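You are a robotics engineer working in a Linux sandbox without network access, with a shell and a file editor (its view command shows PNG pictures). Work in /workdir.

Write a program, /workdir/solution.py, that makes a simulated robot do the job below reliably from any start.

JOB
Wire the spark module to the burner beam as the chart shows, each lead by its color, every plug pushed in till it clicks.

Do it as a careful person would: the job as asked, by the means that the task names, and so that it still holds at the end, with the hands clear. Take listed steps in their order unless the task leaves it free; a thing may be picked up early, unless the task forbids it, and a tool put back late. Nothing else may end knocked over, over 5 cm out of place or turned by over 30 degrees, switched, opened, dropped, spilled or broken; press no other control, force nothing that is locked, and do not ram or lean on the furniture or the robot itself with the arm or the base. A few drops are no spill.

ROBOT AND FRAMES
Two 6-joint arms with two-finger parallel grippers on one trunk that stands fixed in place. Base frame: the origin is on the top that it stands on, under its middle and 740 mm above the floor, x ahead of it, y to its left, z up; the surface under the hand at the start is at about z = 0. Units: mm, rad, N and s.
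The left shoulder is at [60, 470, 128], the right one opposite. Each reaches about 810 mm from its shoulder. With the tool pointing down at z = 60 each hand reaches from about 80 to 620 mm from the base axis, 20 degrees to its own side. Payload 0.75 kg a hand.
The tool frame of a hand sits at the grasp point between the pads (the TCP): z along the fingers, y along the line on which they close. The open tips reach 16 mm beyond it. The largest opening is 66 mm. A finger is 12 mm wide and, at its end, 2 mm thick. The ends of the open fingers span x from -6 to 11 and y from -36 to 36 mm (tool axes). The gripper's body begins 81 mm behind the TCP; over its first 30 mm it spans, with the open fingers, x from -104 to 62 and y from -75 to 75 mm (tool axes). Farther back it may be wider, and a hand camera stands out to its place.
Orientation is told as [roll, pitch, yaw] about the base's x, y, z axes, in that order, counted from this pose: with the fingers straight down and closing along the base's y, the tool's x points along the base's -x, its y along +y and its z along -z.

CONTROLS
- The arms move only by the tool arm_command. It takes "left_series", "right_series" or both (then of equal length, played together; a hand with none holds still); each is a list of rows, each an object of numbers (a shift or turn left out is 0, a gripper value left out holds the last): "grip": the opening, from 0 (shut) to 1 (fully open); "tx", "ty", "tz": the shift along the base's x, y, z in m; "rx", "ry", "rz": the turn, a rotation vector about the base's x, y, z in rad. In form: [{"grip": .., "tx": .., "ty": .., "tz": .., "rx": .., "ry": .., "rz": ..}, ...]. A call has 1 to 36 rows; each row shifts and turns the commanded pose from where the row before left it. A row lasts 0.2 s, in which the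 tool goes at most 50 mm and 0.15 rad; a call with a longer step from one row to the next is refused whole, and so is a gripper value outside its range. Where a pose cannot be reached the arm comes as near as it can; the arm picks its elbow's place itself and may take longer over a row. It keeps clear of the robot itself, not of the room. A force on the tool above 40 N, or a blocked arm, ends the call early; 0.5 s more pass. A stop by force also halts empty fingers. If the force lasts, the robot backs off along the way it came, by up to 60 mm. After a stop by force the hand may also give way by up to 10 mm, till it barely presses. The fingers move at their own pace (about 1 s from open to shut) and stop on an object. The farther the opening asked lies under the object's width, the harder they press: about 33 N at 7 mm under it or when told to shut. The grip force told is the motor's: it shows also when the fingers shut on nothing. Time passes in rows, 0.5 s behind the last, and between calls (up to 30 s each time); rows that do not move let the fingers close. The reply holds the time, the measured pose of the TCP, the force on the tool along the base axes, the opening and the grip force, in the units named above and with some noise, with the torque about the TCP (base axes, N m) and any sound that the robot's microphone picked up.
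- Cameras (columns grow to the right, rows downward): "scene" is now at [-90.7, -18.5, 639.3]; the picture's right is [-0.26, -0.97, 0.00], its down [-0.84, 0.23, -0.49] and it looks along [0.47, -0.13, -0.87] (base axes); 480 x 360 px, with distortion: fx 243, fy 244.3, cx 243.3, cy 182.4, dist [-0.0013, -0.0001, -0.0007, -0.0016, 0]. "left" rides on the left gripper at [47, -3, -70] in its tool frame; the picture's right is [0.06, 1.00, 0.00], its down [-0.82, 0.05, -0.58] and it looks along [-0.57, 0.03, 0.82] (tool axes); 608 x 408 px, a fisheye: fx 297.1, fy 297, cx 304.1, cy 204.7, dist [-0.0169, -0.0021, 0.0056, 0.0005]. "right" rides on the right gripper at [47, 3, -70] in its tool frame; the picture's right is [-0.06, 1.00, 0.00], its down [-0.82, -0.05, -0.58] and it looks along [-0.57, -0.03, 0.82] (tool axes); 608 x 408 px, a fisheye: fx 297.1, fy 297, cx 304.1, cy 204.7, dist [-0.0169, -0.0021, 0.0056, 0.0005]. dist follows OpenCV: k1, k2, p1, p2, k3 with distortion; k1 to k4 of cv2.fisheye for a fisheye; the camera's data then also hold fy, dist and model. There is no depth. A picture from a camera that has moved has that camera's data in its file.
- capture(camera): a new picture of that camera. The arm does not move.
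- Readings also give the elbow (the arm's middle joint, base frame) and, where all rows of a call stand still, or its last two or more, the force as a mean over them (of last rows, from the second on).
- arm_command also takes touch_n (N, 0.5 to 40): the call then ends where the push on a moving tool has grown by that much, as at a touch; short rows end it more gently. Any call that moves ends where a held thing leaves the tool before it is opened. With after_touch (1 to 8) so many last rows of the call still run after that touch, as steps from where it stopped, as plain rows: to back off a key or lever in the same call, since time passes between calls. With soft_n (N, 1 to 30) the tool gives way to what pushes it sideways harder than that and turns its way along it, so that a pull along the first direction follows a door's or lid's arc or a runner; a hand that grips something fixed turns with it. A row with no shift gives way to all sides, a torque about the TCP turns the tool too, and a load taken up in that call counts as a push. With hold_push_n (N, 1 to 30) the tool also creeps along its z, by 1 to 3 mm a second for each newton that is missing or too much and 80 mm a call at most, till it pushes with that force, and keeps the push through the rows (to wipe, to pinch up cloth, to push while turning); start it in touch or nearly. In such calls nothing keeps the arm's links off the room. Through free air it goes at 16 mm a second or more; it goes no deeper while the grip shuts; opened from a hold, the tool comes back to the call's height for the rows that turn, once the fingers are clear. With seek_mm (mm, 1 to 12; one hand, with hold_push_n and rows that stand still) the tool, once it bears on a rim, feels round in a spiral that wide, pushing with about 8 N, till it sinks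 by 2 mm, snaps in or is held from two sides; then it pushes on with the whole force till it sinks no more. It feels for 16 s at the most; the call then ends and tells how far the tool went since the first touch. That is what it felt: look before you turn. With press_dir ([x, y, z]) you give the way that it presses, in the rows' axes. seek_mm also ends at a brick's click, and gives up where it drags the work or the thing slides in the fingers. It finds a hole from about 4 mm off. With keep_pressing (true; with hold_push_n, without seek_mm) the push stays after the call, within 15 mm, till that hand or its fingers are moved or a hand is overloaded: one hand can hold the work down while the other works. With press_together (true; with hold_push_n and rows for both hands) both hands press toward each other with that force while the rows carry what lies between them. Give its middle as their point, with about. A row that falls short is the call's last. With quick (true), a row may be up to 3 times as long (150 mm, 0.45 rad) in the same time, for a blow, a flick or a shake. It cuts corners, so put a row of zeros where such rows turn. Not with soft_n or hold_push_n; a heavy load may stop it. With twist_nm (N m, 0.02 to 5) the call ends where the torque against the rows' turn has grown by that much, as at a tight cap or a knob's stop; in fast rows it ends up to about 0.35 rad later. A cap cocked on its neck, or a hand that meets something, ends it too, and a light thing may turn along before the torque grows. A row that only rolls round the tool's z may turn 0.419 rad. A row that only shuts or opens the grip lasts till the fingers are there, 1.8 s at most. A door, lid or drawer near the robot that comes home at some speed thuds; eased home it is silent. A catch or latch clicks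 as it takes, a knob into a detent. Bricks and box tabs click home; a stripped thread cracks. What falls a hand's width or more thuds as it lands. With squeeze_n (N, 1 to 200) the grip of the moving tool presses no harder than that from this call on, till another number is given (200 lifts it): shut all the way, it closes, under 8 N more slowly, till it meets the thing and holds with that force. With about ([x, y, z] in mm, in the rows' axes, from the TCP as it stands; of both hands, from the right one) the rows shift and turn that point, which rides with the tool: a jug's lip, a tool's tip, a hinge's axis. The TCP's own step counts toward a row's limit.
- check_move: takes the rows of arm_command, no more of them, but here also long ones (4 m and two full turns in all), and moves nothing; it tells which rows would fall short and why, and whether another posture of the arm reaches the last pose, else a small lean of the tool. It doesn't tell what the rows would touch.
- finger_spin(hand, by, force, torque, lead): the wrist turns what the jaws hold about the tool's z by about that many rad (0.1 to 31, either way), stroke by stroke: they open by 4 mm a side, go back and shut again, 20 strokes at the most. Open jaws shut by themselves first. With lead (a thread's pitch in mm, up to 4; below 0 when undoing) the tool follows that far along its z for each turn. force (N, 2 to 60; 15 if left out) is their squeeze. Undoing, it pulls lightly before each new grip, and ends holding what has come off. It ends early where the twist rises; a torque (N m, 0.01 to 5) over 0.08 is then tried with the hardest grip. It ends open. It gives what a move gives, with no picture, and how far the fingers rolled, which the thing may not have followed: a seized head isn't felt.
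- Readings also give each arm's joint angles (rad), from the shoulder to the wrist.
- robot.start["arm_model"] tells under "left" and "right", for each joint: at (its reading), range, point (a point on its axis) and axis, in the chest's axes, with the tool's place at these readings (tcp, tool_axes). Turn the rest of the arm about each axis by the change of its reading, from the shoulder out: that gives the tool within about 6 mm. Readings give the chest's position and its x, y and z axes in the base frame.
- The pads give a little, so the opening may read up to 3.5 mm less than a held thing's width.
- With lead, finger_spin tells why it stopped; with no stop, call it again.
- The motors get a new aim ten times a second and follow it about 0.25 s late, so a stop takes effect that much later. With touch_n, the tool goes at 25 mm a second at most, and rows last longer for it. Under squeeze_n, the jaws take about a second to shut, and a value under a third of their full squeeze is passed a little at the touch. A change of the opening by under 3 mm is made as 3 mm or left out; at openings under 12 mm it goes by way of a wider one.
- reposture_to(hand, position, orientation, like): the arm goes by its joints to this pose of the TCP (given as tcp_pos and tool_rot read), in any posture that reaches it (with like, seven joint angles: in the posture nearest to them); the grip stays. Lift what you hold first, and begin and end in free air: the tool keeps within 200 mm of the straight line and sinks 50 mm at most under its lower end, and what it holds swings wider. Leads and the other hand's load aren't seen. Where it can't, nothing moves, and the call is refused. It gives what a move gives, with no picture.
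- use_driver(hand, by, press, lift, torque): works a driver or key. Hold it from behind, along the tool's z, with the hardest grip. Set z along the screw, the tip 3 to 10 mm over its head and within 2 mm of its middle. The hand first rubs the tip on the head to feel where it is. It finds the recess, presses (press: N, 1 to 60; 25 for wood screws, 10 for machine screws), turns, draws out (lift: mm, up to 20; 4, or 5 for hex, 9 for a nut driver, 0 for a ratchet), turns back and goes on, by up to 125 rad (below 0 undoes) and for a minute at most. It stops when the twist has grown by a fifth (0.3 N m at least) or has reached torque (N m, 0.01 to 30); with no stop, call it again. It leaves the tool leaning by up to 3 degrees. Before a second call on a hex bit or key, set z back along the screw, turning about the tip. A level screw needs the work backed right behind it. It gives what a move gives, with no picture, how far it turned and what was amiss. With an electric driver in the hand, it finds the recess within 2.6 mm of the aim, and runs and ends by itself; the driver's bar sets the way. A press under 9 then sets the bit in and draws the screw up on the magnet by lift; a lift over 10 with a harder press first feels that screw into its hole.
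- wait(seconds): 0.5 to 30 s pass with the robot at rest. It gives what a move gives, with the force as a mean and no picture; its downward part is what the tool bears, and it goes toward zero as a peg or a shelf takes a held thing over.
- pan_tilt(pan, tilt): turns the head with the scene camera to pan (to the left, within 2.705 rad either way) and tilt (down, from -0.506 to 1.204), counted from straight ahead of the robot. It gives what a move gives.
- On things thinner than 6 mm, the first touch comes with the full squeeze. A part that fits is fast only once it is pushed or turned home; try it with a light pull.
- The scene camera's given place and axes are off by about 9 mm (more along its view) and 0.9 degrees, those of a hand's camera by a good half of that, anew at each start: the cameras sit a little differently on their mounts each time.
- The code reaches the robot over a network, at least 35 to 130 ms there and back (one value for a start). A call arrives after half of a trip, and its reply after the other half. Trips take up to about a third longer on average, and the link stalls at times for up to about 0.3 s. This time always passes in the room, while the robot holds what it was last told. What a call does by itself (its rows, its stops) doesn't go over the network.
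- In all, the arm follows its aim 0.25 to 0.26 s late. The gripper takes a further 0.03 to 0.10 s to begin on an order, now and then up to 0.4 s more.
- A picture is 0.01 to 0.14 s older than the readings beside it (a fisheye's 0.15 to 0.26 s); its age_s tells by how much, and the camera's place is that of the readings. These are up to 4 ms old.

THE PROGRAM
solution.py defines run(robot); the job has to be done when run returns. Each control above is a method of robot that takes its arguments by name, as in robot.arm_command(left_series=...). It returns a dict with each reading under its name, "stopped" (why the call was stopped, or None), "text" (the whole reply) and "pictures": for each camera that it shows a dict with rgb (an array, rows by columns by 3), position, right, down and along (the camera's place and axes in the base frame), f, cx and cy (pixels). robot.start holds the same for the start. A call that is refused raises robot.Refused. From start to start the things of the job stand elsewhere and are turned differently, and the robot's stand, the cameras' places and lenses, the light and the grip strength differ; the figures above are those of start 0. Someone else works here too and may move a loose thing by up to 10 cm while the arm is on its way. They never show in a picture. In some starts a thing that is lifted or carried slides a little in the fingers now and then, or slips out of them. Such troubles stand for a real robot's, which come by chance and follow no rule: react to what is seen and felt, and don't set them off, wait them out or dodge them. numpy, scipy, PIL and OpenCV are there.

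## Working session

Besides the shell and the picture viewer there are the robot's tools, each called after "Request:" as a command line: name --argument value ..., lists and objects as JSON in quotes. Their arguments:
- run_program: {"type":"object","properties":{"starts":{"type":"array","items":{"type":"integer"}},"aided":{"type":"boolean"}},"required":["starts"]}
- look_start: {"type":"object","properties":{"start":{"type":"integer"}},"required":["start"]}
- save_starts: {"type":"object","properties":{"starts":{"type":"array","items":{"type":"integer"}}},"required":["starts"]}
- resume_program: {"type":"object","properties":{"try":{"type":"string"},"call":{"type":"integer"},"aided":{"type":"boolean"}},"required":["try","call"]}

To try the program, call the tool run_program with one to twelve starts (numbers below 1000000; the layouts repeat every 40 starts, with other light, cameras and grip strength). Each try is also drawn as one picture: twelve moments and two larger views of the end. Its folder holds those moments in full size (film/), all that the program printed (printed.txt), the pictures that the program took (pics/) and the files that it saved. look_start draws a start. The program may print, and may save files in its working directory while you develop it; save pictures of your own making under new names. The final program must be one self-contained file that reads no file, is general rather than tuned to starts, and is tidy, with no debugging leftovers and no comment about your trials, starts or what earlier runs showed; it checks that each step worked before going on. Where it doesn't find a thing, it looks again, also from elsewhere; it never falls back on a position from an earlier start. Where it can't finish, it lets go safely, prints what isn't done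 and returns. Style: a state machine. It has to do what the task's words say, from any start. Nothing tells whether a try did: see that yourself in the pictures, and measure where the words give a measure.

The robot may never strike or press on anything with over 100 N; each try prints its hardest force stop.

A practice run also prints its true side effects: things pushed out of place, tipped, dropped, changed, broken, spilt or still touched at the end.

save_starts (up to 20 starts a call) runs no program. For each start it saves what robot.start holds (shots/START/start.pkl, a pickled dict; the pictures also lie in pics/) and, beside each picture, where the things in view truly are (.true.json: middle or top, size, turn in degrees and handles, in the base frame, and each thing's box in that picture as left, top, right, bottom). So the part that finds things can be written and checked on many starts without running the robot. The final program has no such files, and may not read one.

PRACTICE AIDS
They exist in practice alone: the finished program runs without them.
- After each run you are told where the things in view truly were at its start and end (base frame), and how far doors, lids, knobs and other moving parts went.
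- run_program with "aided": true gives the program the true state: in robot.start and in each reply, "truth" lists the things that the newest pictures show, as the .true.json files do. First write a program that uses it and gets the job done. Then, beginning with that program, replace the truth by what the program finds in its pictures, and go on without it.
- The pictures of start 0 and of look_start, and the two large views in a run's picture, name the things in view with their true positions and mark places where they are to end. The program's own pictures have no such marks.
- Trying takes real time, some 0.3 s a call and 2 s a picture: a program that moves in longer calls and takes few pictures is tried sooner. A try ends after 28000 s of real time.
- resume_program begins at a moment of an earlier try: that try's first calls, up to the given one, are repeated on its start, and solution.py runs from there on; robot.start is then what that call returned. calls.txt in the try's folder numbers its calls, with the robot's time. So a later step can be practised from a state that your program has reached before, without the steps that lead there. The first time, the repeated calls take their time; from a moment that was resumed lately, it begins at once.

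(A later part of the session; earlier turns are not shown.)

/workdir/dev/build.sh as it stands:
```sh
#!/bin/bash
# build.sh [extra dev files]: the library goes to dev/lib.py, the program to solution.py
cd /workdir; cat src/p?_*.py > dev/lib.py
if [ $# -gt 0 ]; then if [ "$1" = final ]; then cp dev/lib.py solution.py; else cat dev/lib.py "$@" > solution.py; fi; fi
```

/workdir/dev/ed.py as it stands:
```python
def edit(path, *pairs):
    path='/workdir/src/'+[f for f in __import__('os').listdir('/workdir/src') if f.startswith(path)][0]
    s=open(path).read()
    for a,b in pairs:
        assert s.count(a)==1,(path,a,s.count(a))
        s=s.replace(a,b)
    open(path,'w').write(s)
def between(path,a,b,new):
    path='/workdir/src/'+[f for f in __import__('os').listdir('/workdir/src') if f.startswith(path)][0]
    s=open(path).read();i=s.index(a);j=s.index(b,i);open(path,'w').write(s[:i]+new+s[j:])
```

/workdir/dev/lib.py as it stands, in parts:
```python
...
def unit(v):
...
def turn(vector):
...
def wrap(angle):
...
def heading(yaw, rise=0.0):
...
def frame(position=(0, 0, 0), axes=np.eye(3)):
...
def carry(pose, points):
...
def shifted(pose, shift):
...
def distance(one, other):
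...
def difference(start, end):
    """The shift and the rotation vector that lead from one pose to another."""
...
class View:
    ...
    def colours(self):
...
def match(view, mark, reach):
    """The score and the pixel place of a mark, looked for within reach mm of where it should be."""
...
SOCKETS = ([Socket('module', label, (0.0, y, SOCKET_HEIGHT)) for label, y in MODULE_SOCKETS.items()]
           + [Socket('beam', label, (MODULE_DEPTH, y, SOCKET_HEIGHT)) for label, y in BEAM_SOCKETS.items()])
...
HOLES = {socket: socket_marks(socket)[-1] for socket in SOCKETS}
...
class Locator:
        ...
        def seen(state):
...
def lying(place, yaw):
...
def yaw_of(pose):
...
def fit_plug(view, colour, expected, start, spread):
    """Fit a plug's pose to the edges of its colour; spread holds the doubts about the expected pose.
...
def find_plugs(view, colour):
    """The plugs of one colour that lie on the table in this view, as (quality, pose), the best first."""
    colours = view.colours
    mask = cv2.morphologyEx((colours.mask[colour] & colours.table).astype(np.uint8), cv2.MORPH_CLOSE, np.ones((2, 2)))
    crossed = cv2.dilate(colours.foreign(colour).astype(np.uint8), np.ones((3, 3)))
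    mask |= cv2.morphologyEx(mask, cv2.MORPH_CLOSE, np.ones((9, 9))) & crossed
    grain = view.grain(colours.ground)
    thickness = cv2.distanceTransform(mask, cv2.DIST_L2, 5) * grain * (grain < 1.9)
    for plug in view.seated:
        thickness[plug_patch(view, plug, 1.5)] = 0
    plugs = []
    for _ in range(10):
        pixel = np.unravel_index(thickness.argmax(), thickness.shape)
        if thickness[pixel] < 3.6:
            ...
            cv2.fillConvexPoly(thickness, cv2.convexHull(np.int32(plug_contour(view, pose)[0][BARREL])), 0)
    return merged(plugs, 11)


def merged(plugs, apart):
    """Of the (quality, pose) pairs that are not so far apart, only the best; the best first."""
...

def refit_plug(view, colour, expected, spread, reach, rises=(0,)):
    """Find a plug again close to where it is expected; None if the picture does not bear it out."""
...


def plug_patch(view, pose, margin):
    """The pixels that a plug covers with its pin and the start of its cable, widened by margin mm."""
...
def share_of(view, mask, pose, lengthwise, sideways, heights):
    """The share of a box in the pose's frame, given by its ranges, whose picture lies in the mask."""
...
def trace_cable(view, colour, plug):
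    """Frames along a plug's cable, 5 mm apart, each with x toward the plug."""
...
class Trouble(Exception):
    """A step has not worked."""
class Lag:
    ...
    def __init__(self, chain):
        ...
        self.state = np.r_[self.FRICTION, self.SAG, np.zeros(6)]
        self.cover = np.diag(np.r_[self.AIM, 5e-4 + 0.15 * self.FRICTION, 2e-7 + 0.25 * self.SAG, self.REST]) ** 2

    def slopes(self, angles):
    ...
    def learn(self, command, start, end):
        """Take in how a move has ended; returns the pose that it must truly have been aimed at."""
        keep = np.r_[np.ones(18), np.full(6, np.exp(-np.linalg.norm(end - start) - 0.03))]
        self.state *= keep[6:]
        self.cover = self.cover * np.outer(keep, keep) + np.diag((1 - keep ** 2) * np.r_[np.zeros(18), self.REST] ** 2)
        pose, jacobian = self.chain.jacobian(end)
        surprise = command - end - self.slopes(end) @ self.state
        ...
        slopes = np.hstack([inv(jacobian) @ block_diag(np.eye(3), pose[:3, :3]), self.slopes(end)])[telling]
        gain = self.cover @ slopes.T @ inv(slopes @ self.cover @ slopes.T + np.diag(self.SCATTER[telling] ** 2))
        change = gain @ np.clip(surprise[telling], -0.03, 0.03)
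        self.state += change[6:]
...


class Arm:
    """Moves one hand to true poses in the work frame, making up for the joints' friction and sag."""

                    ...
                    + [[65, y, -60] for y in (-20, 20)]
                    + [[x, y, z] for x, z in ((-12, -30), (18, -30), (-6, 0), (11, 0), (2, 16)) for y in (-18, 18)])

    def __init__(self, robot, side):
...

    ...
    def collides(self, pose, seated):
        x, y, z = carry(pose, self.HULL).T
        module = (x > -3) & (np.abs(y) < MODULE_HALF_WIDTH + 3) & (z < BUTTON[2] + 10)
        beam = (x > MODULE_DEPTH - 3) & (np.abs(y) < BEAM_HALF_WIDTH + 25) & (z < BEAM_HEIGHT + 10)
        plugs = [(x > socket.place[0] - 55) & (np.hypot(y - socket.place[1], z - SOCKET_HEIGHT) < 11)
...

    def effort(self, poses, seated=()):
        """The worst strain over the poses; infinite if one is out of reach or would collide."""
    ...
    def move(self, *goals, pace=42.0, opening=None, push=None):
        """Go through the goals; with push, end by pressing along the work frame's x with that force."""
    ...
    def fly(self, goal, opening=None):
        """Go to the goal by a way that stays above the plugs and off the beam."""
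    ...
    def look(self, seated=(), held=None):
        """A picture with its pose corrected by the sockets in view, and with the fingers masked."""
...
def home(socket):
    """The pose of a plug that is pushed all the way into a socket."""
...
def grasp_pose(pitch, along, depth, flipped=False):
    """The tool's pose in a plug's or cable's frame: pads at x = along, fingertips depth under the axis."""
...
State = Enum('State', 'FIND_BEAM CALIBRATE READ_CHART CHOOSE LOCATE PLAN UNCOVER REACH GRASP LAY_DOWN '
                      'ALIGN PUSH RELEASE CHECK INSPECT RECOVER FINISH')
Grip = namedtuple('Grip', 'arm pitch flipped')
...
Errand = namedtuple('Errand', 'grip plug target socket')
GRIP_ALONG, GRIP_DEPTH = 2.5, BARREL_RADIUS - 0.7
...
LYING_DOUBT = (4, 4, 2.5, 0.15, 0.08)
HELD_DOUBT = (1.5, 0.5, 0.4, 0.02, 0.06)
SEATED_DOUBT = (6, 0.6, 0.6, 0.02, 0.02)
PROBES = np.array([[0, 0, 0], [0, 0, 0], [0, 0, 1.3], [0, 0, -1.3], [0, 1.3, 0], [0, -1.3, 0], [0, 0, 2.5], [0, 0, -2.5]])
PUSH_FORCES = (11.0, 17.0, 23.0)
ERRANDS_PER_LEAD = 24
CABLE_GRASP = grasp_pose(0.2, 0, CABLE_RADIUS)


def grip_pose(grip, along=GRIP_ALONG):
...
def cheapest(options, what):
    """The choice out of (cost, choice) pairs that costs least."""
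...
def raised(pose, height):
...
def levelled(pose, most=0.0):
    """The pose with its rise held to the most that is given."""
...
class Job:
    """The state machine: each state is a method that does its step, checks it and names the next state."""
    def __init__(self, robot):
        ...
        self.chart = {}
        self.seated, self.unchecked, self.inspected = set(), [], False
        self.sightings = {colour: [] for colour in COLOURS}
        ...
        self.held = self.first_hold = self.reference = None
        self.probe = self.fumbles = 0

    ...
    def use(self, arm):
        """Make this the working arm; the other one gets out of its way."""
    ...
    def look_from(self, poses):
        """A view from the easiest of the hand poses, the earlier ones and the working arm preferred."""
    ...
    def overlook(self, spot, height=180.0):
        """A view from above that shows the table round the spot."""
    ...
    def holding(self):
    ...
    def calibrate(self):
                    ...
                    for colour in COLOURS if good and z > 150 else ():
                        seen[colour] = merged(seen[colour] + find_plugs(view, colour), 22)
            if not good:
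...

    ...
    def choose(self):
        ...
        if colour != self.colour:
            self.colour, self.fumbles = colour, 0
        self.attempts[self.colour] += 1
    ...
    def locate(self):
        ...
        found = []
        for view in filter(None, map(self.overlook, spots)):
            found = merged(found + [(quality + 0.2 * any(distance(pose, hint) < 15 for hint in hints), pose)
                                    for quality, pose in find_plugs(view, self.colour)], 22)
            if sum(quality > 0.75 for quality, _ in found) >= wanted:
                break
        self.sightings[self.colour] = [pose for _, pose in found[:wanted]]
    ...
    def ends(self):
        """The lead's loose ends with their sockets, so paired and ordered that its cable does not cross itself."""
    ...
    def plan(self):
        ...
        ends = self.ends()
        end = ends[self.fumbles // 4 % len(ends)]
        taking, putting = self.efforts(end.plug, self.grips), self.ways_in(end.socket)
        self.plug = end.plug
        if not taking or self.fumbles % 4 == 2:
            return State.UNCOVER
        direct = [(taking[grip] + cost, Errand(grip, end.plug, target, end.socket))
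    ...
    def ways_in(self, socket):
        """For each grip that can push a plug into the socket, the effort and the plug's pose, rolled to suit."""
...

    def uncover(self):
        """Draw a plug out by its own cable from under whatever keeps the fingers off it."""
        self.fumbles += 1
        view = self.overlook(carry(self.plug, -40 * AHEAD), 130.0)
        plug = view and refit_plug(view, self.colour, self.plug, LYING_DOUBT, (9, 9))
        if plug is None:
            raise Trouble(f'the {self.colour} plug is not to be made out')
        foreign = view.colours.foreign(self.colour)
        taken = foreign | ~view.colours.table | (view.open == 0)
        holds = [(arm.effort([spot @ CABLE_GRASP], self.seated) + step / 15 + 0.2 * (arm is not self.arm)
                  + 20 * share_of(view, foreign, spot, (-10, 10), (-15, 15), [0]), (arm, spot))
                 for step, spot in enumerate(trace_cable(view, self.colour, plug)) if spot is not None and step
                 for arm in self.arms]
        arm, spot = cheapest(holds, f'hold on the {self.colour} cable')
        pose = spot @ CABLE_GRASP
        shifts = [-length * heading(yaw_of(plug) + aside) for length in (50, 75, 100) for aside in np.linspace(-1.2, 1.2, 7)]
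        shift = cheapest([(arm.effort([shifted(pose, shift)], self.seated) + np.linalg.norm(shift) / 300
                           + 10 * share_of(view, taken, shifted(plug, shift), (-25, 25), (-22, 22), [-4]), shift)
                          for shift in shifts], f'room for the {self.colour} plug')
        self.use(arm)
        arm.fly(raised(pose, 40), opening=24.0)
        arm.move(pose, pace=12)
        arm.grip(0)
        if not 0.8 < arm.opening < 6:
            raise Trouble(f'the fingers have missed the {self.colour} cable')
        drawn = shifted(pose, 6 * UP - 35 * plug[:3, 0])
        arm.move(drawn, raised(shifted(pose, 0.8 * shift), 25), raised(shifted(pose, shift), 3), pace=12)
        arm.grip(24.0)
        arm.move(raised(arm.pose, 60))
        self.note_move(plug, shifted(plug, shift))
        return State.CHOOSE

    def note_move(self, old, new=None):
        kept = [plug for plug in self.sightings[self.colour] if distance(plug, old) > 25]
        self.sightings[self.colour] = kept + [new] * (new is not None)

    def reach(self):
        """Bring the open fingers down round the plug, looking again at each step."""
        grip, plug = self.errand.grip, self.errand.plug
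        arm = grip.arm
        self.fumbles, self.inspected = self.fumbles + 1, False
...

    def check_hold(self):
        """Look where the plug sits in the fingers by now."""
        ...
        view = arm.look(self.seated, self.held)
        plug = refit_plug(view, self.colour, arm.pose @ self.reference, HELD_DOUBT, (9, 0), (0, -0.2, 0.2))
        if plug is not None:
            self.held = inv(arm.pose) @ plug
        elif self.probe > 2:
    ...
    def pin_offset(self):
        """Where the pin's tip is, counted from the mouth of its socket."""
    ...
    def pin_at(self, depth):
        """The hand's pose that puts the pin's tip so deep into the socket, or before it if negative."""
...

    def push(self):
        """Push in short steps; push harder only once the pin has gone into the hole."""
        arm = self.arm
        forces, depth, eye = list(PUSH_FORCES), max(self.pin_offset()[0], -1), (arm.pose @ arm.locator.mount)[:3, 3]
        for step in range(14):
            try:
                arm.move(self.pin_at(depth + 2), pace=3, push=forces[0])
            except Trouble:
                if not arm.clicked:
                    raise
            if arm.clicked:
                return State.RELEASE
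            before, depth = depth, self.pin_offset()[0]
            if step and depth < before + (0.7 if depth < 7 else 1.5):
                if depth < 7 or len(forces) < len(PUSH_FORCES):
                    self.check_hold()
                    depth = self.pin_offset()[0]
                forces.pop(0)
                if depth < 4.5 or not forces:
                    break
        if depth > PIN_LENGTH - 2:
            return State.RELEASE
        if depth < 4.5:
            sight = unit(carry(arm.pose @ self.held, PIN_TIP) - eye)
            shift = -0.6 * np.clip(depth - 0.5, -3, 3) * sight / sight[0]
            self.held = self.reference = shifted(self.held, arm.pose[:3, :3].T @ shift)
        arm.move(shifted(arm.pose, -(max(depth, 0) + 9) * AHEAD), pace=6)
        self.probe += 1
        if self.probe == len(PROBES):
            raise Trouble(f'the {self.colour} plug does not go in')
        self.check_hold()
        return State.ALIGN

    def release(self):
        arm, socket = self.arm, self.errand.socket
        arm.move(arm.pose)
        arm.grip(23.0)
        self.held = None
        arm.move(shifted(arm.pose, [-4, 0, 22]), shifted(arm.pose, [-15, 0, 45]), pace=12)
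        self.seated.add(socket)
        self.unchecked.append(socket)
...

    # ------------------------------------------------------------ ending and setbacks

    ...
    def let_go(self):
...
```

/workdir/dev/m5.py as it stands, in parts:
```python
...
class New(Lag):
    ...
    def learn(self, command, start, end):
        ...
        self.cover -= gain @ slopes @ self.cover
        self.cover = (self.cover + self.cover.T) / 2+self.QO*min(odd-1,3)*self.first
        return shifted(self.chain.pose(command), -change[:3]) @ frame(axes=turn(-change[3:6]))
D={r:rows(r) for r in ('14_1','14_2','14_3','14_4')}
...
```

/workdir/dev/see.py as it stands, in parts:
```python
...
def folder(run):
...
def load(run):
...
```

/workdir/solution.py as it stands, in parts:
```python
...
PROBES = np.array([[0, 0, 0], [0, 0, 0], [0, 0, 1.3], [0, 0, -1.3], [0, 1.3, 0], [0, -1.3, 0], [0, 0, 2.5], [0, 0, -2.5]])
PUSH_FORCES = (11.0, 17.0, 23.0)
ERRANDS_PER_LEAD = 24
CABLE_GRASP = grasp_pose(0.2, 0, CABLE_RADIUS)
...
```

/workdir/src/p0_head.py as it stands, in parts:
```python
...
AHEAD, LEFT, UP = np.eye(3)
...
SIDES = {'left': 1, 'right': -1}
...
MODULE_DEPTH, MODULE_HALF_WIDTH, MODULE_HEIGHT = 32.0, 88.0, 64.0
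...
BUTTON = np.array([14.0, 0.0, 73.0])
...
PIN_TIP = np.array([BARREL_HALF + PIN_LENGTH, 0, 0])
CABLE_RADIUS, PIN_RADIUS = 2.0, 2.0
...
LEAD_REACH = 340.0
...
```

```bash
cd /workdir/dev; python - <<'E'
from ed import *
edit('p4',
("""        self.cover = np.diag(np.r_[self.AIM, 5e-4 + 0.15 * self.FRICTION, 2e-7 + 0.25 * self.SAG, self.REST]) ** 2
""","""        self.first = np.diag(np.r_[self.AIM, 5e-4 + 0.15 * self.FRICTION, 2e-7 + 0.25 * self.SAG, self.REST]) ** 2
        self.cover = self.first.copy()
"""),
('''        """Take in how a move has ended; returns the pose that it must truly have been aimed at."""
''','''        """Take in how a move has ended; returns the pose that it must truly have been aimed at.

        An end far from the expected one counts for little, since the hand may have touched something.
        """
'''),
("np.diag((1 - keep ** 2) * np.r_[np.zeros(18), self.REST] ** 2)","(1.002 - keep ** 2) * self.first"),
("""        gain = self.cover @ slopes.T @ inv(slopes @ self.cover @ slopes.T + np.diag(self.SCATTER[telling] ** 2))
""","""        trust = inv(slopes @ self.cover @ slopes.T + np.diag(self.SCATTER[telling] ** 2))
        oddness = max(surprise[telling] @ trust @ surprise[telling] / 20, 1)
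        gain = self.cover @ slopes.T @ trust / oddness ** 2
"""),
("        self.cover = (self.cover + self.cover.T) / 2\n","        self.cover = (self.cover + self.cover.T) / 2 + 0.03 * min(oddness - 1, 3) * self.first\n"),
("""                    + [[x, y, z] for x, z in ((-12, -30), (18, -30), (-6, 0), (11, 0), (2, 16)) for y in (-18, 18)])
""","""                    + [[x, side * y, z] for side in (1, -1)
                       for z, y, *xs in ((16, 14, -3, 7), (0, 20, -6, 11), (-15, 25, -8, 15), (-30, 30, -11, 17),
                                         (-36, 37, -12, 20), (-42, 53, -14, 24), (-50, 75, -20, 26)) for x in xs])
"""),
("""        module = (x > -3) & (np.abs(y) < MODULE_HALF_WIDTH + 3) & (z < BUTTON[2] + 10)
""","""        top = np.where(np.abs(y) < 25, BUTTON[2] + 10, MODULE_HEIGHT + 4)
        module = (x > -4) & (np.abs(y) < MODULE_HALF_WIDTH + 4) & (z < top)
"""))
edit('p5',
("HELD_DOUBT = (1.5, 0.5, 0.4, 0.02, 0.06)\n","HELD_DOUBT = (1.5, 0.5, 0.4, 0.01, 0.018)\nTILTED_DOUBT = (1.5, 0.5, 0.4, 0.02, 0.06)\n"),
("SEATED_DOUBT = (6, 0.6, 0.6, 0.02, 0.02)","SEATED_DOUBT = (6, 0.6, 0.4, 0.02, 0.02)"),
("""        plug = refit_plug(view, self.colour, arm.pose @ self.reference, HELD_DOUBT, (9, 0), (0, -0.2, 0.2))
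        if plug is not None:
            self.held""","""        expected = arm.pose @ self.reference
        plug = refit_plug(view, self.colour, expected, TILTED_DOUBT, (9, 0), (0, -0.2, 0.2))
        if plug is not None:
            if abs(plug[:3, 0] @ expected[:3, 2]) < 0.11:
                plug = fit_plug(view, self.colour, expected, plug, HELD_DOUBT)[0]
            self.held"""))
E
./build.sh; python - <<'E'
from see import *
M,start=pickle.load(open(folder('14_4')+'/moves.pkl','rb'))
class R: pass
r=R();r.start=start
for side in SIDES:
    a=Arm(r,side);a.locator.state[6:8]=480,-20
    for s in SOCKETS:
        seated=[t for t in SOCKETS if t!=s]
        print(side,s[:2],[int(a.collides(home(s)@frame(axes=turn(AHEAD*ro))@grasp_pose(p,2.5,5.8),seated)) for ro in (0,.25,-.25) for p in (.3,.4,.5,.6,.7)])
    break
print([int(a.collides(lying((-10,-119),np.radians(-26))@grasp_pose(p,2.5,5.8),[])) for p in (0,.3,.4,.5,.6,.7)])
E
```

```text
left ('module', 'A') [1, 1, 1, 0, 0, 1, 1, 1, 1, 1, 1, 1, 1, 0, 0]
left ('module', 'B') [1, 1, 1, 0, 0, 1, 1, 1, 1, 1, 1, 1, 1, 1, 1]
left ('module', 'C') [1, 1, 1, 0, 0, 1, 1, 1, 1, 1, 1, 1, 1, 1, 1]
left ('module', 'D') [1, 1, 1, 0, 0, 1, 1, 1, 1, 1, 1, 1, 1, 1, 1]
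left ('module', 'GND') [1, 1, 1, 0, 0, 1, 1, 1, 0, 0, 1, 1, 1, 1, 1]
left ('beam', '1') [0, 0, 0, 0, 0, 0, 0, 0, 0, 0, 0, 0, 0, 0, 0]
left ('beam', '2') [0, 0, 0, 0, 0, 0, 0, 0, 0, 0, 0, 0, 0, 0, 0]
left ('beam', 'GND') [0, 0, 0, 0, 0, 0, 0, 0, 0, 0, 1, 1, 1, 1, 1]
left ('beam', '3') [0, 0, 0, 0, 0, 0, 0, 0, 0, 0, 0, 0, 0, 0, 0]
left ('beam', '4') [0, 0, 0, 0, 0, 0, 0, 0, 0, 0, 0, 0, 0, 0, 0]
[1, 1, 1, 1, 1, 0]
```

```bash
cd /workdir/dev; cat > h2.py <<'E'
from see import *
M,start=pickle.load(open(folder('14_4')+'/moves.pkl','rb'))
class R: pass
r=R();r.start=start
a=Arm(r,'left');a.locator.state[6:8]=480,-20
for p in (.3,.5,.7): print(p,carry(home(SOCKETS[2])@grasp_pose(p,2.5,5.8),a.HULL)[:,0].max())
for s in SOCKETS:
    seated=[t for t in SOCKETS if t!=s]
    print(s[:2],[int(a.collides(home(s)@frame(axes=turn(AHEAD*ro))@grasp_pose(p,2.5,5.8),seated)) for ro in (0,.25,-.25) for p in (.3,.4,.5,.6,.7)])
print([int(a.collides(lying((-10,-119),np.radians(-26))@grasp_pose(p,2.5,5.8),[])) for p in (0,.3,.4,.5,.6,.7)])
E
python - <<'E'
from ed import *
edit('p4',("module = (x > -4) &","module = (x > -1.5) &"))
E
./build.sh; python h2.py
```

```text
0.3 63.885227371576995
0.5 38.24791903668077
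0.7 10.542530784554117
('module', 'A') [0, 0, 0, 0, 0, 0, 0, 0, 1, 1, 0, 0, 0, 0, 0]
('module', 'B') [0, 0, 0, 0, 0, 0, 0, 0, 1, 1, 0, 0, 0, 1, 1]
('module', 'C') [0, 0, 0, 0, 0, 0, 0, 0, 1, 1, 0, 0, 0, 1, 1]
('module', 'D') [0, 0, 0, 0, 0, 0, 0, 0, 1, 1, 0, 0, 0, 1, 1]
('module', 'GND') [0, 0, 0, 0, 0, 0, 0, 0, 0, 0, 0, 0, 0, 1, 1]
('beam', '1') [0, 0, 0, 0, 0, 0, 0, 0, 0, 0, 0, 0, 0, 0, 0]
('beam', '2') [0, 0, 0, 0, 0, 0, 0, 0, 0, 0, 0, 0, 0, 0, 0]
('beam', 'GND') [0, 0, 0, 0, 0, 0, 0, 0, 0, 0, 1, 1, 1, 1, 1]
('beam', '3') [0, 0, 0, 0, 0, 0, 0, 0, 0, 0, 0, 0, 0, 0, 0]
('beam', '4') [0, 0, 0, 0, 0, 0, 0, 0, 0, 0, 0, 0, 0, 0, 0]
[1, 1, 1, 1, 1, 0]
```

```bash
cd /workdir/dev; python - <<'E'
from ed import *
between('p3',"    return merged(plugs, 11)","def refit_plug",'''    plugs = best_first(plugs)
    return [plug for rank, plug in enumerate(plugs) if all(distance(plug[1], other) > 11 for _, other in plugs[:rank])]


def best_first(plugs):
    return sorted(plugs, key=lambda plug: -plug[0])


def pooled(old, new):
    """The plugs of two views together; of a plug that both show, the better sighting is kept."""
    kept = []
    for plug in new:
        twin = min(old, key=lambda other: distance(other[1], plug[1]), default=None)
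        if twin and distance(twin[1], plug[1]) < 22:
            old = [other for other in old if other is not twin]
            plug = best_first([plug, twin])[0]
        kept.append(plug)
    return best_first(old + kept)


''')
edit('p5',
("'ALIGN PUSH RELEASE CHECK INSPECT RECOVER FINISH'","'ALIGN PUSH RELEASE CHECK RESEAT INSPECT RECOVER FINISH'"),
("CABLE_GRASP = grasp_pose(0.2, 0, CABLE_RADIUS)\n","CABLE_GRASPS = [grasp_pose(0.2, 0, CABLE_RADIUS + 0.5, flipped) for flipped in (False, True)]\nCATCH_GAP, HOME_GAP = 4.5, 1.4\n"),
("self.seated, self.unchecked, self.inspected = set(), [], False","self.seated, self.clicked, self.unchecked, self.inspected = set(), set(), [], False"),
("self.probe = self.fumbles = 0","self.probe = self.tries = 0"),
("seen[colour] = merged(seen[colour] + find_plugs(view, colour), 22)","seen[colour] = pooled(seen[colour], find_plugs(view, colour))"),
("self.colour, self.fumbles = colour, 0","self.colour, self.tries = colour, 0"),
("""        for view in filter(None, map(self.overlook, spots)):
            found = merged(found + [(quality + 0.2 * any(distance(pose, hint) < 15 for hint in hints), pose)
                                    for quality, pose in find_plugs(view, self.colour)], 22)
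            if sum(quality > 0.75 for quality, _ in found) >= wanted:
""","""        for count, view in enumerate(filter(None, map(self.overlook, spots))):
            found = pooled(found, [(quality + 0.2 * any(distance(pose, hint) < 8 for hint in hints), pose)
                                   for quality, pose in find_plugs(view, self.colour)])
            if sum(quality > 0.75 for quality, _ in found) >= (wanted if count < 4 else 1):
"""),
("""        end = ends[self.fumbles // 4 % len(ends)]
""","""        end = ends[self.tries // 4 % len(ends)]
        self.tries += 1
"""),
("        if not taking or self.fumbles % 4 == 2:\n","        if not taking:\n"))
between('p5',"    def uncover(self):","    def check_hold",'''    def uncover(self):
        """Draw a plug out by its own cable from under or beside whatever keeps the fingers off it."""
        self.let_go()
        view = self.overlook(carry(self.plug, -40 * AHEAD), 130.0)
        plug = view and self.spot_plug(view, self.plug)
        if plug is None:
            raise Trouble(f'the {self.colour} plug is not to be made out')
        foreign = view.colours.foreign(self.colour)
        taken = foreign | ~view.colours.table | (view.open == 0)
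        liked = (2, 2, 8, 14)[self.tries % 4]
        holds = [(arm.effort([spot @ grasp], self.seated) + abs(step - liked) / 15 + 0.2 * (arm is not self.arm)
                  + 20 * share_of(view, foreign, spot, (-14, 14), (-17, 17), [0]), (arm, spot @ grasp))
                 for step, spot in enumerate(trace_cable(view, self.colour, plug)) if spot is not None and step
                 for arm in self.arms for grasp in CABLE_GRASPS]
        arm, pose = cheapest(holds, f'hold on the {self.colour} cable')
        shifts = [-length * heading(yaw_of(plug) + aside) for length in (50, 75, 100) for aside in np.linspace(-1.2, 1.2, 7)]
        shift = cheapest([(arm.effort([shifted(pose, shift)], self.seated) + np.linalg.norm(shift) / 300
                           + 10 * share_of(view, taken, shifted(plug, shift), (-25, 25), (-22, 22), [-4])
                           + self.tautness(shifted(plug, shift)), shift)
                          for shift in shifts], f'room for the {self.colour} plug')
        self.use(arm)
        arm.fly(raised(pose, 40), opening=24.0)
        arm.move(pose, pace=12)
        arm.grip(0)
        if not 0.8 < arm.opening < 6:
            raise Trouble(f'the fingers have missed the {self.colour} cable')
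        drawn = shifted(pose, 6 * UP - 35 * plug[:3, 0])
        arm.move(drawn, raised(shifted(pose, 0.8 * shift), 25), raised(shifted(pose, shift), 4), pace=12)
        arm.grip(24.0)
        arm.move(raised(arm.pose, 60))
        self.forget(plug)
        self.sightings[self.colour].append(shifted(plug, shift))
        return State.CHOOSE

    def tautness(self, plug):
        """A cost for laying a plug farther from its lead's other, seated end than the cable easily spans."""
        return sum(max(distance(plug, home(socket)) - LEAD_REACH, 0) / 10
                   for socket in self.chart[self.colour] if socket in self.seated)

    def spot_plug(self, view, expected):
        """The plug that this view shows at or near the expected pose, or None."""
        near = [(distance(pose, expected) - 15 * quality, pose) for quality, pose in find_plugs(view, self.colour)
                if distance(pose, expected) < 25 and abs(wrap(yaw_of(pose) - yaw_of(expected))) < 0.5]
        return cheapest(near, 'plug') if near else refit_plug(view, self.colour, expected, LYING_DOUBT, (9, 9))

    def forget(self, plug):
        """Drop the sighting of a plug that is being taken from its place."""
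        sightings = sorted(self.sightings[self.colour], key=lambda other: distance(other, plug))
        self.sightings[self.colour] = sightings[1:]

    def reach(self):
        """Look at the plug from close above and bring the open fingers down round it."""
        grip = self.errand.grip
        self.use(grip.arm)
        self.arm.fly(raised(self.errand.plug @ grip_pose(grip), 55), opening=44.0)
        view = self.arm.look(self.seated)
        self.plug = self.spot_plug(view, self.errand.plug)
        if self.plug is None:
            raise Trouble(f'the {self.colour} plug is no longer where it was')
        places = self.finger_places(view)
        if places and self.descend(*places[(self.tries - 1) // 2 % len(places)], LYING_DOUBT):
            return State.GRASP
        return State.UNCOVER

    def finger_places(self, view):
        """Where along the barrel nothing lies over or beside it, the freest first, each with an opening."""
        plug = levelled(self.plug, 0.25)
        clutter = view.colours.any & ~plug_patch(view, self.plug, 1.5)
        places = []
        for along in (GRIP_ALONG, -1.5, -5.5):
            pads = along - 6, along + 8
            over = share_of(view, view.colours.foreign(self.colour), plug, pads, (-4, 4), [5])
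            for opening in (27.0, 21.0):
                beside = max(share_of(view, clutter, plug, pads, (7 * side, (opening / 2 + 4) * side), [-4, 2])
                             for side in (1, -1))
                if over < 0.15 and beside < 0.04 + 0.06 * self.tries:
                    places.append((2 * beside + (27 - opening) / 150 + (GRIP_ALONG - along) / 80, along, opening))
        return [place[1:] for place in sorted(places)]

    def descend(self, along, opening, doubt):
        """Lower the fingers round the plug, looking again at each step; tells whether they have got there."""
        arm, grasp = self.arm, grip_pose(self.errand.grip, along)
        if arm.collides(levelled(self.plug, 0.25) @ grasp, self.seated - {self.errand.socket}):
            return False
        for height, blocked in ((17, 9), (0, 8), (6, 8), (0, 4.5), (6, 8), (0, 0)):
            arm.move(raised(levelled(self.plug, 0.25) @ grasp, height), pace=12, opening=opening)
            plug = refit_plug(arm.look(self.seated), self.colour, self.plug, doubt, (6, 6))
            self.plug = self.plug if plug is None else plug
            miss = difference(grasp, inv(levelled(self.plug, 0.25)) @ arm.pose)[0]
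            if not height and -4 < miss[0] < 2 and abs(miss[1]) < opening / 2 - 7.5 and miss[2] < 2.5:
                return True
            if miss[2] - height > blocked:
                break
        return False

    def grasp(self):
        arm, reseating = self.arm, self.errand.socket in self.seated
        between = inv(arm.pose) @ self.plug
        forward = unit(between[:3, 0] * [1, 0, 1])
        across = LEFT * np.sign(between[1, 1])
        self.held = frame(between[:3, 3] * [1, 0, 1], np.c_[forward, across, np.cross(forward, across)])
        self.first_hold = self.reference = self.held
        self.probe, self.inspected = 0, False
        if arm.force[2] > 13:
            arm.move(raised(arm.pose, 0.3))
        arm.grip(0)
        if not self.holding():
            self.held = None
            if reseating or self.tries % 2:
                raise Trouble(f'the fingers have not closed on the {self.colour} plug alone')
            return State.UNCOVER
        self.tries = 0
        if reseating:
            self.seated.remove(self.errand.socket)
            return State.PUSH
        self.forget(self.plug)
        return State.ALIGN if self.errand.socket else State.LAY_DOWN

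''')
between('p5',"    def push(self):","    # ------------------------------------------------------------ ending",'''    def push(self):
        """Push in short steps till the plug clicks and goes no deeper; push hard only with the pin in its hole."""
        arm, socket = self.arm, self.errand.socket
        forces, depth, eye = list(PUSH_FORCES), max(self.pin_offset()[0], -1), (arm.pose @ arm.locator.mount)[:3, 3]
        self.clicked.discard(socket)
        for step in range(16):
            try:
                arm.move(self.pin_at(depth + 2), pace=3, push=forces[0])
            except Trouble:
                if not arm.clicked and socket not in self.clicked:
                    raise
            before, depth = depth, self.pin_offset()[0]
            if arm.clicked:
                self.clicked.add(socket)
            elif socket in self.clicked and depth < before + 1:
                return State.RELEASE
            elif step and socket not in self.clicked and depth < before + (0.7 if depth < 7 else 1.5):
                if depth < 7 or len(forces) < len(PUSH_FORCES):
                    self.check_hold()
                    depth = self.pin_offset()[0]
                forces.pop(0)
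                if depth < 4.5 or not forces:
                    break
        if depth > 7.5 or socket in self.clicked:
            return State.RELEASE
        if depth < 4.5:
            sight = unit(carry(arm.pose @ self.held, PIN_TIP) - eye)
            shift = -0.6 * np.clip(depth - 0.5, -3, 3) * sight / sight[0]
            self.held = self.reference = shifted(self.held, arm.pose[:3, :3].T @ shift)
        arm.move(shifted(arm.pose, -(max(depth, 0) + 9) * AHEAD), pace=6)
        self.probe += 1
        if self.probe == len(PROBES):
            raise Trouble(f'the {self.colour} plug does not go in')
        self.check_hold()
        return State.ALIGN

    def release(self):
        arm, socket = self.arm, self.errand.socket
        arm.move(arm.pose)
        arm.grip(23.0)
        self.held = None
        self.seated.add(socket)
        self.unchecked.append(socket)
        arm.move(shifted(arm.pose, [-4, 0, 22]), shifted(arm.pose, [-15, 0, 45]), pace=12)
        return State.CHECK

    def check(self):
        """Look whether a plug is home; one that stands out of its socket is to be pushed again."""
        socket = self.unchecked.pop()
        colour = next(colour for colour, sockets in self.chart.items() if socket in sockets)
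        gap = self.protrusion(socket, colour)
        if gap < (HOME_GAP if self.attempts[socket] < 2 else 2 * HOME_GAP):
            return State.CHOOSE
        self.colour = colour
        self.attempts[socket] += 1
        if gap == np.inf or self.attempts[socket] > 6:
            self.seated.remove(socket)
            self.attempts[colour] += ERRANDS_PER_LEAD * (gap < np.inf)
            raise Trouble(f'the {colour} plug is not home in {socket.part} socket {socket.label}')
        self.errand = cheapest([(cost, Errand(grip, shifted(target, -gap * AHEAD), target, socket))
                                for grip, (cost, target) in self.ways_in(socket).items()], 'way to the socket')
        return State.RESEAT

    def protrusion(self, socket, colour):
        """How far a socket's plug stands out from home; infinite if the hole is empty."""
        for height, pitches in ((50, (0.4, 0.6)), (80, (0.25, 0.5))):
            view = self.look_from([raised(home(socket) @ grasp_pose(pitch, -20, GRIP_DEPTH), height) for pitch in pitches])
            plug = view and refit_plug(view, colour, home(socket), SEATED_DOUBT, (12, 1.5))
            if view and match(view, HOLES[socket], 2.5)[0] > 0.8:
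                return np.inf
            if plug is not None:
                return home(socket)[0, 3] - plug[0, 3]
        return 0.0 if socket in self.clicked else CATCH_GAP

    def reseat(self):
        self.use(self.errand.grip.arm)
        self.plug, self.inspected = self.errand.plug, False
        self.arm.fly(raised(self.plug @ grip_pose(self.errand.grip), 45), opening=23.0)
        if not self.descend(GRIP_ALONG, 23.0, SEATED_DOUBT):
            raise Trouble(f'the fingers do not get down round the {self.colour} plug')
        return State.GRASP

''')
E
grep -n "fumbles\|note_move\|merged\|CABLE_GRASP\b" ../src/*; ./build.sh; python -c "import lib"
```

```text
(no output)
```

```bash
cd /workdir; cat > dev/weak.py <<'E'
_push1 = Job.push
def _weak(job):
    global PUSH_FORCES
    first = job.attempts[job.errand.socket] == 0
    PUSH_FORCES = (3.0, 3.0, 3.0) if first else (11.0, 17.0, 23.0)
    return _push1(job)
Job.push = _weak
_choose1 = Job.choose
Job.choose = lambda job: State.FINISH if len(job.seated) >= 4 and not job.unchecked else _choose1(job)
E
dev/build.sh dev/debug.py dev/weak.py
```

```text
(no output)
```

Request:
run_program --starts '[6,14]' --aided true

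```text
start 6: the program ran to its end; ended at 408 s after 236 calls; force stops 1, the hardest at 40 N; side effects: none; picture: runs/015_start6/film.png
truly, at the start (base frame, mm): red lead middle [261.0, -32.0, 3.0]; red plug middle [385.0, -3.0, 7.0], turned -89.0 degrees; red plug middle [370.0, -80.0, 7.0], turned -99.0 degrees; yellow lead middle [345.0, -383.0, 3.0]; yellow plug middle [411.0, -279.0, 7.0], turned -51.0 degrees; yellow plug middle [461.0, -341.0, 7.0], turned -51.0 degrees; blue lead middle [257.0, 92.0, 3.0]; blue plug middle [363.0, 153.0, 7.0], turned -77.0 degrees; blue plug middle [380.0, 75.0, 7.0], turned -81.0 degrees; white lead middle [242.0, -123.0, 3.0]; white plug middle [365.0, -133.0, 7.0], turned -113.0 degrees; white plug middle [333.0, -206.0, 7.0], turned -113.0 degrees; green lead middle [334.0, 245.0, 3.0]; green plug middle [453.0, 278.0, 7.0], turned -93.0 degrees; green plug middle [448.0, 198.0, 7.0], turned -93.0 degrees
truly, at the end (base frame, mm): red lead middle [388.0, 101.0, 18.0]; red plug middle [509.0, 195.0, 32.0], turned -90.0 degrees; red plug middle [477.0, -16.0, 32.0], turned -90.0 degrees; yellow lead middle [345.0, -383.0, 3.0]; yellow plug middle [411.0, -279.0, 7.0], turned -51.0 degrees; yellow plug middle [461.0, -341.0, 7.0], turned -51.0 degrees; blue lead middle [258.0, 91.0, 3.0]; blue plug middle [365.0, 150.0, 7.0], turned -75.0 degrees; blue plug middle [380.0, 76.0, 7.0], turned -81.0 degrees; white lead middle [396.0, -183.0, 16.0]; white plug middle [509.0, -305.0, 32.0], turned -90.0 degrees; green lead middle [334.0, 245.0, 3.0]; green plug middle [453.0, 278.0, 7.0], turned -93.0 degrees; green plug middle [448.0, 198.0, 7.0], turned -93.0 degrees
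Not done: yellow to module socket A, yellow to beam socket 2, blue to module socket D, blue to beam socket 3, green to module socket GND, green to beam socket GND.
calls 236 pics 76 sim 408.1 real 493 FIND_BEAM:1 CALIBRATE:1 READ_CHART:1 CHOOSE:5 red:2 LOCATE:4 PLAN:4 REACH:4 GRASP:8 ALIGN:5 PUSH:9 RELEASE:8 CHECK:8 Socket(part='beam', label='1', place=(32.0, 245.0, 32.0)):1 RESEAT:4 Socket(part='module', label='B', place=(0.0, 34.0, 32.0)):1 white:2 Socket(part='beam', label='4', place=(32.0, -255.0, 32.0)):1 Socket(part='module', label='C', place=(0.0, 0.0, 32.0)):1 FINISH:1

start 14: the program ran to its end; ended at 563 s after 339 calls; force stops 1, the hardest at 40 N; side effects: none; picture: runs/015_start14/film.png
truly, at the start (base frame, mm): red lead middle [281.0, -16.0, 3.0]; red plug middle [374.0, 66.0, 7.0], turned -68.0 degrees; red plug middle [405.0, -8.0, 7.0], turned -68.0 degrees; yellow lead middle [292.0, -288.0, 3.0]; yellow plug middle [389.0, -211.0, 7.0], turned -71.0 degrees; yellow plug middle [416.0, -287.0, 7.0], turned -71.0 degrees; blue lead middle [297.0, 152.0, 3.0]; blue plug middle [415.0, 189.0, 7.0], turned -91.0 degrees; blue plug middle [413.0, 109.0, 7.0], turned -91.0 degrees; white lead middle [325.0, -150.0, 3.0]; white plug middle [415.0, -66.0, 7.0], turned -66.0 degrees; white plug middle [448.0, -139.0, 7.0], turned -66.0 degrees; green lead middle [212.0, 310.0, 3.0]; green plug middle [319.0, 370.0, 7.0], turned -79.0 degrees; green plug middle [334.0, 292.0, 7.0], turned -79.0 degrees
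truly, at the end (base frame, mm): red lead middle [388.0, 199.0, 17.0]; red plug middle [509.0, 295.0, 32.0], turned -90.0 degrees; red plug middle [477.0, 84.0, 32.0], turned -90.0 degrees; yellow lead middle [292.0, -288.0, 3.0]; yellow plug middle [389.0, -211.0, 7.0], turned -71.0 degrees; yellow plug middle [416.0, -287.0, 7.0], turned -71.0 degrees; blue lead middle [297.0, 152.0, 3.0]; blue plug middle [415.0, 189.0, 7.0], turned -91.0 degrees; blue plug middle [413.0, 109.0, 7.0], turned -92.0 degrees; white lead middle [396.0, -82.0, 15.0]; white plug middle [477.0, 50.0, 32.0], turned -90.0 degrees; white plug middle [509.0, -205.0, 32.0], turned -90.0 degrees; green lead middle [212.0, 310.0, 3.0]; green plug middle [319.0, 370.0, 7.0], turned -79.0 degrees; green plug middle [334.0, 292.0, 7.0], turned -79.0 degrees
PUSH: the red plug does not go in
Not done: yellow to module socket A, yellow to beam socket 2, blue to module socket D, blue to beam socket 3, green to module socket GND, green to beam socket GND.
calls 339 pics 117 sim 563.1 real 700 FIND_BEAM:1 CALIBRATE:1 READ_CHART:1 CHOOSE:6 red:3 LOCATE:5 PLAN:5 REACH:5 GRASP:9 ALIGN:13 PUSH:17 RELEASE:8 CHECK:8 Socket(part='beam', label='1', place=(32.0, 245.0, 32.0)):1 RESEAT:4 RECOVER:1 Socket(part='module', label='B', place=(0.0, 34.0, 32.0)):1 white:2 Socket(part='module', label='C', place=(0.0, 0.0, 32.0)):1 Socket(part='beam', label='4', place=(32.0, -255.0, 32.0)):1 FINISH:1
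```

```bash
cd /workdir/dev; python pu.py 15_6 15_14 | cut -c1-170; grep -B12 -A14 STOPPED ../runs/015_start6/trace.txt | cut -c1-200;  grep -B8 -A4 STOPPED ../runs/015_start14/trace.txt | cut -c1-200
```

```text
15_6
   red  6.6@-11 8.6@-10 9.5@-16 11.6@-14 13.1@-19 13.9@-23 14.2@2 | red ('beam', '1') 4.4
   red  13.9@-2 14.1@-19 * 17.3@-20 18.6@-30 18.5@-25 | red ('beam', '1') 0.2
   red  -26.0@-13 -24.3@-16 -21.1@-7 -20.1@-18 -19.3@-22 -18.8@-14 | red ('module', 'B') 4.7
   red  -19.9@-4 -19.8@-14 -16.5@-20 * -14.8@-16 -14.7@-27 | red ('module', 'B') -0.3
   white  6.2@-12 6.5@-18 | None
   white  7.9@-11 10.2@-11 12.9@-15 13.7@-19 14.2@-15 14.8@-7 | white ('beam', '4') 4.0
   white  15.1@-20 15.4@-20 17.9@-17 * 19.9@-24 20.0@-33 | white ('beam', '4') -1.0
   white  -21.9@-12 -19.2@-1 -17.2@-15 -15.8@-20 -15.6@-20 -15.4@7 | white ('module', 'C') 5.1
   white  -19.0@-19 -18.9@-18 -18.6@-14 * -14.1@-30 STOP | white ('module', 'C') -0.7
15_14
   red  6.9@-12 9.7@-9 11.9@-14 13.0@-17 13.7@-18 14.3@-7 | red ('beam', '1') 4.5
   red  12.4@-7 12.7@-10 * 16.0@-16 STOP 17.4@-33 | red ('beam', '1') -0.4
   red  -25.4@-11 -23.4@-12 -22.9@-14 | None
   red  -26.9@-14 -24.9@-11 -23.3@-13 -22.7@-16 | None
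   red  -26.1@-13 -24.8@-12 -23.7@-9 -23.4@4 | None
   red  -26.2@-12 -26.0@-19 | None
   red  -26.4@-12 -24.5@-13 -24.1@-5 | None
   red  -26.3@-11 -26.1@-14 | None
   red  -26.8@-14 -26.6@-24 | None
   red  -26.6@-14 -26.5@-11 | None
   red  -25.0@-12 -23.4@-14 -19.7@-8 -18.9@-17 -18.5@-11 -18.0@4 | red ('module', 'B') 5.0
   red  -19.6@-15 -19.5@-5 * -14.6@-23 -14.6@-33 | red ('module', 'B') -0.5
   white  -26.4@-2 -26.1@-22 | None
   white  -25.7@-12 -23.9@-14 -22.8@-6 -20.3@-10 -19.7@-19 -19.0@-10 -18.9@-21 | white ('module', 'C') 4.9
   white  -17.6@-21 -17.7@1 -17.6@-20 * -12.3@-25 -12.1@-34 | white ('module', 'C') -0.6
   white  8.4@-9 10.5@-15 13.7@-13 14.3@-18 15.5@-18 16.0@-21 | white ('beam', '4') 3.7
   white  13.7@-12 14.1@-25 * 17.6@-27 17.8@-21 | white ('beam', '4') -0.1
     refit white [-17.9  -0.5  31.7] y0.8 r0.8 d [ 0.1 -0.  -0.2] T[471.0, -50.0, 32.0] y1 r1 T[509.0, -305.0, 32.0] y0 r0
GRASP white #220 sim 381 real 469
   #221 grip 0 -> 11.7 sq 28.3
PUSH white #221 sim 384 real 470
   #222 r mv [-18.   0.  43.] err [-1.  -0.2 -0.8] rot [-0.2  0.5 -0.1] F [-18.9  -9.6   1.3] w 11.7 11.0 st 0.00
   #223 r mv [-17.1   0.   43. ] err [-1.8 -0.2 -0.5] rot [-0.1  0.8  0.1] F [-17.8 -10.5  -7.6] w 11.7 11.0 st 0.00
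   #224 r mv [-17.1   0.   43. ] err [-1.5 -0.5 -0.5] rot [-0.   0.7 -0. ] F [-13.6   0.9  -5.7] w 11.7 17.0 st 0.00
   #225 pic75 r marks 2 jump [ 0.   0.1 -0.3] cpu 0.9
     refit white [-15.9  -0.7  31.8] y1.2 r0.1 d [ 1.  -0.3  0.6] T[473.0, -50.0, 32.0] y1 r-1 T[509.0, -305.0, 32.0] y0 r0
     pin [10.3 -0.1 -0.2] held [ 2.4 -0.3 10.4] vs first [-1.1 -0.3 -0.2] [-0.5 -0.5 -1. ]
     HEARD snap
   #226 r mv [-16.6   0.3  42.4] err [ 2.5  0.1 -0.2] rot [-0.1  0.4 -0.1] F [-29.7 -12.5   1.1] w 11.7 23.0 st 0.00
     STOPPED stopped in row 4 (right hand): the force on the tool passed its limit at 40 N (the readings are from after the stop); the commanded pose is now the measured one
RELEASE white #227 sim 392 real 479
   #228 r mv [-14.1   0.6  42.2] err [-0.1  0.1  0.2] rot [-0.   0.2 -0.2] F [-14.5 -18.7  -7.9] w 11.7  st 0.00
   #229 grip 23.0 -> 22.8 sq 0.1
   #230 r mv [-26.7   2.   89.9] err [2.9 1.1 8.9] rot [ 0.7 -0.7  0.1] F [10.4 13.7 -0.6] w 22.8  st 0.00
CHECK white #230 sim 397 real 483
   #231 r mv [-35.4   0.   94.1] err [1.  2.1 4.2] rot [ 0.5 -0.6  0.2] F [-11.6 -13.9  -3.3] w 66.0  st 0.00
   #232 pic76 r marks 16 jump [-0.2 -0.4  0.4] cpu 2.8
     refit white [-12.1   0.1  31.9] y-0.2 r-0.6 d [ 0.7  0.1 -0.1] T[477.0, -50.0, 32.0] y0 r0 T[509.0, -305.0, 32.0] y0 r0
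     gap white ('module', 'C') -0.7
FINISH white #232 sim 398 real 488
   #233 grip 66.0 -> 66.0 sq 0.1
   #234 r mv [-34.    2.1  99.2] err [0.5 0.8 2. ] rot [ 0.2 -0.1  0.1] F [-11.1 -15.   -3.2] w 66.0  st 0.00
   #235 l mv [-185.4  438.2  229.4] err [ 0.7 -0.7 -3.8] rot [0.3 0.6 0.1] F [-7.8  2.  -6. ] w 66.0  st 0.00
   #236 r mv [-178.7 -336.9  228. ] err [-3.2  1.2  4.9] rot [0.5 0.1 0.1] F [7.8 3.  3. ] w 66.0  st 0.00
     refit red [ 13.7 245.2  32.6] y0.5 r-1.2 d [-0.7 -0.1  0.2] T[504.0, 295.0, 32.0] y1 r1 T[408.0, -3.0, 7.0] y-64 r0
GRASP red #75 sim 144 real 192
   #76 grip 0 -> 11.5 sq 29.0
PUSH red #76 sim 147 real 194
   #77 l mv [ 13.8 245.   41.9] err [-1.4  0.1 -1.3] rot [-0.1  0.6  0.3] F [-7.3 -3.  -3.8] w 11.5 11.0 st 0.32
   #78 l mv [ 14.3 245.   41.9] err [-1.6  0.1 -1.5] rot [-0.1  0.3  0.3] F [-10.3  -4.1   0.3] w 11.5 11.0 st 0.33
     HEARD snap
   #79 l mv [ 14.7 245.   41.9] err [ 1.3  0.7 -0.1] rot [-0.3 -0.2 -0.2] F [-15.9   1.5  -9.7] w 11.5 17.0 st 0.36
     STOPPED stopped in row 4 (left hand): the force on the tool passed its limit at 40 N (the readings are from after the stop); the commanded pose is now the measured one
   #81 l mv [ 19.3 245.   41.9] err [-1.9  0.1 -0.3] rot [-0.2  0.4  0.6] F [-33.1   7.6   0.6] w 11.5 17.0 st 0.31
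RELEASE red #81 sim 154 real 202
   #82 l mv [ 17.4 245.1  41.6] err [-0.  -0.  -0.1] rot [0.1 0.  0.3] F [-12.3   6.1   1.3] w 11.5  st 0.31
   #83 grip 23.0 -> 22.3 sq 0.0
```

```bash
cd /workdir/dev; python - <<'E'
from ed import *
edit('p5',("""                if not arm.clicked and socket not in self.clicked:
                    raise
            before, depth = depth, self.pin_offset()[0]
            if arm.clicked:
                self.clicked.add(socket)
""","""                if socket in self.clicked:
                    return State.RELEASE
                if not arm.clicked:
                    raise
            before, depth = depth, self.pin_offset()[0]
            if arm.clicked:
                self.clicked.add(socket)
                forces = [HOMING_FORCE]
"""),("PUSH_FORCES = (11.0, 17.0, 23.0)\n","PUSH_FORCES, HOMING_FORCE = (11.0, 17.0, 23.0), 10.0\n"))
E
sed -i "s/' '.join(f\"{getattr(k, 'name', k)}:{v}\" for k, v in job.attempts.items())/' '.join(f\"{getattr(k, 'name', getattr(k, 'label', k))}:{v}\" for k, v in job.attempts.items() if getattr(k, 'name', '') in ('', 'UNCOVER', 'RECOVER', 'RESEAT', 'LAY_DOWN', 'PUSH'))/" debug.py; cd ..; dev/build.sh dev/debug.py; tail -2 solution.py
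```

```text
        _pk.dump(_LOG, open('log.pkl', 'wb')); _pk.dump(_SNAP, open('snaps.pkl', 'wb')); _pk.dump((_MOV, {k: v for k, v in robot.start.items() if k != 'pictures'}), open('moves.pkl', 'wb'))
        print('calls', _G['n'], 'pics', _G['pic'], 'sim', _G['sim'], 'real %.0f' % (_tm.time() - _G['t0']), ' '.join(f"{getattr(k, 'name', getattr(k, 'label', k))}:{v}" for k, v in job.attempts.items() if getattr(k, 'name', '') in ('', 'UNCOVER', 'RECOVER', 'RESEAT', 'LAY_DOWN', 'PUSH')))
```

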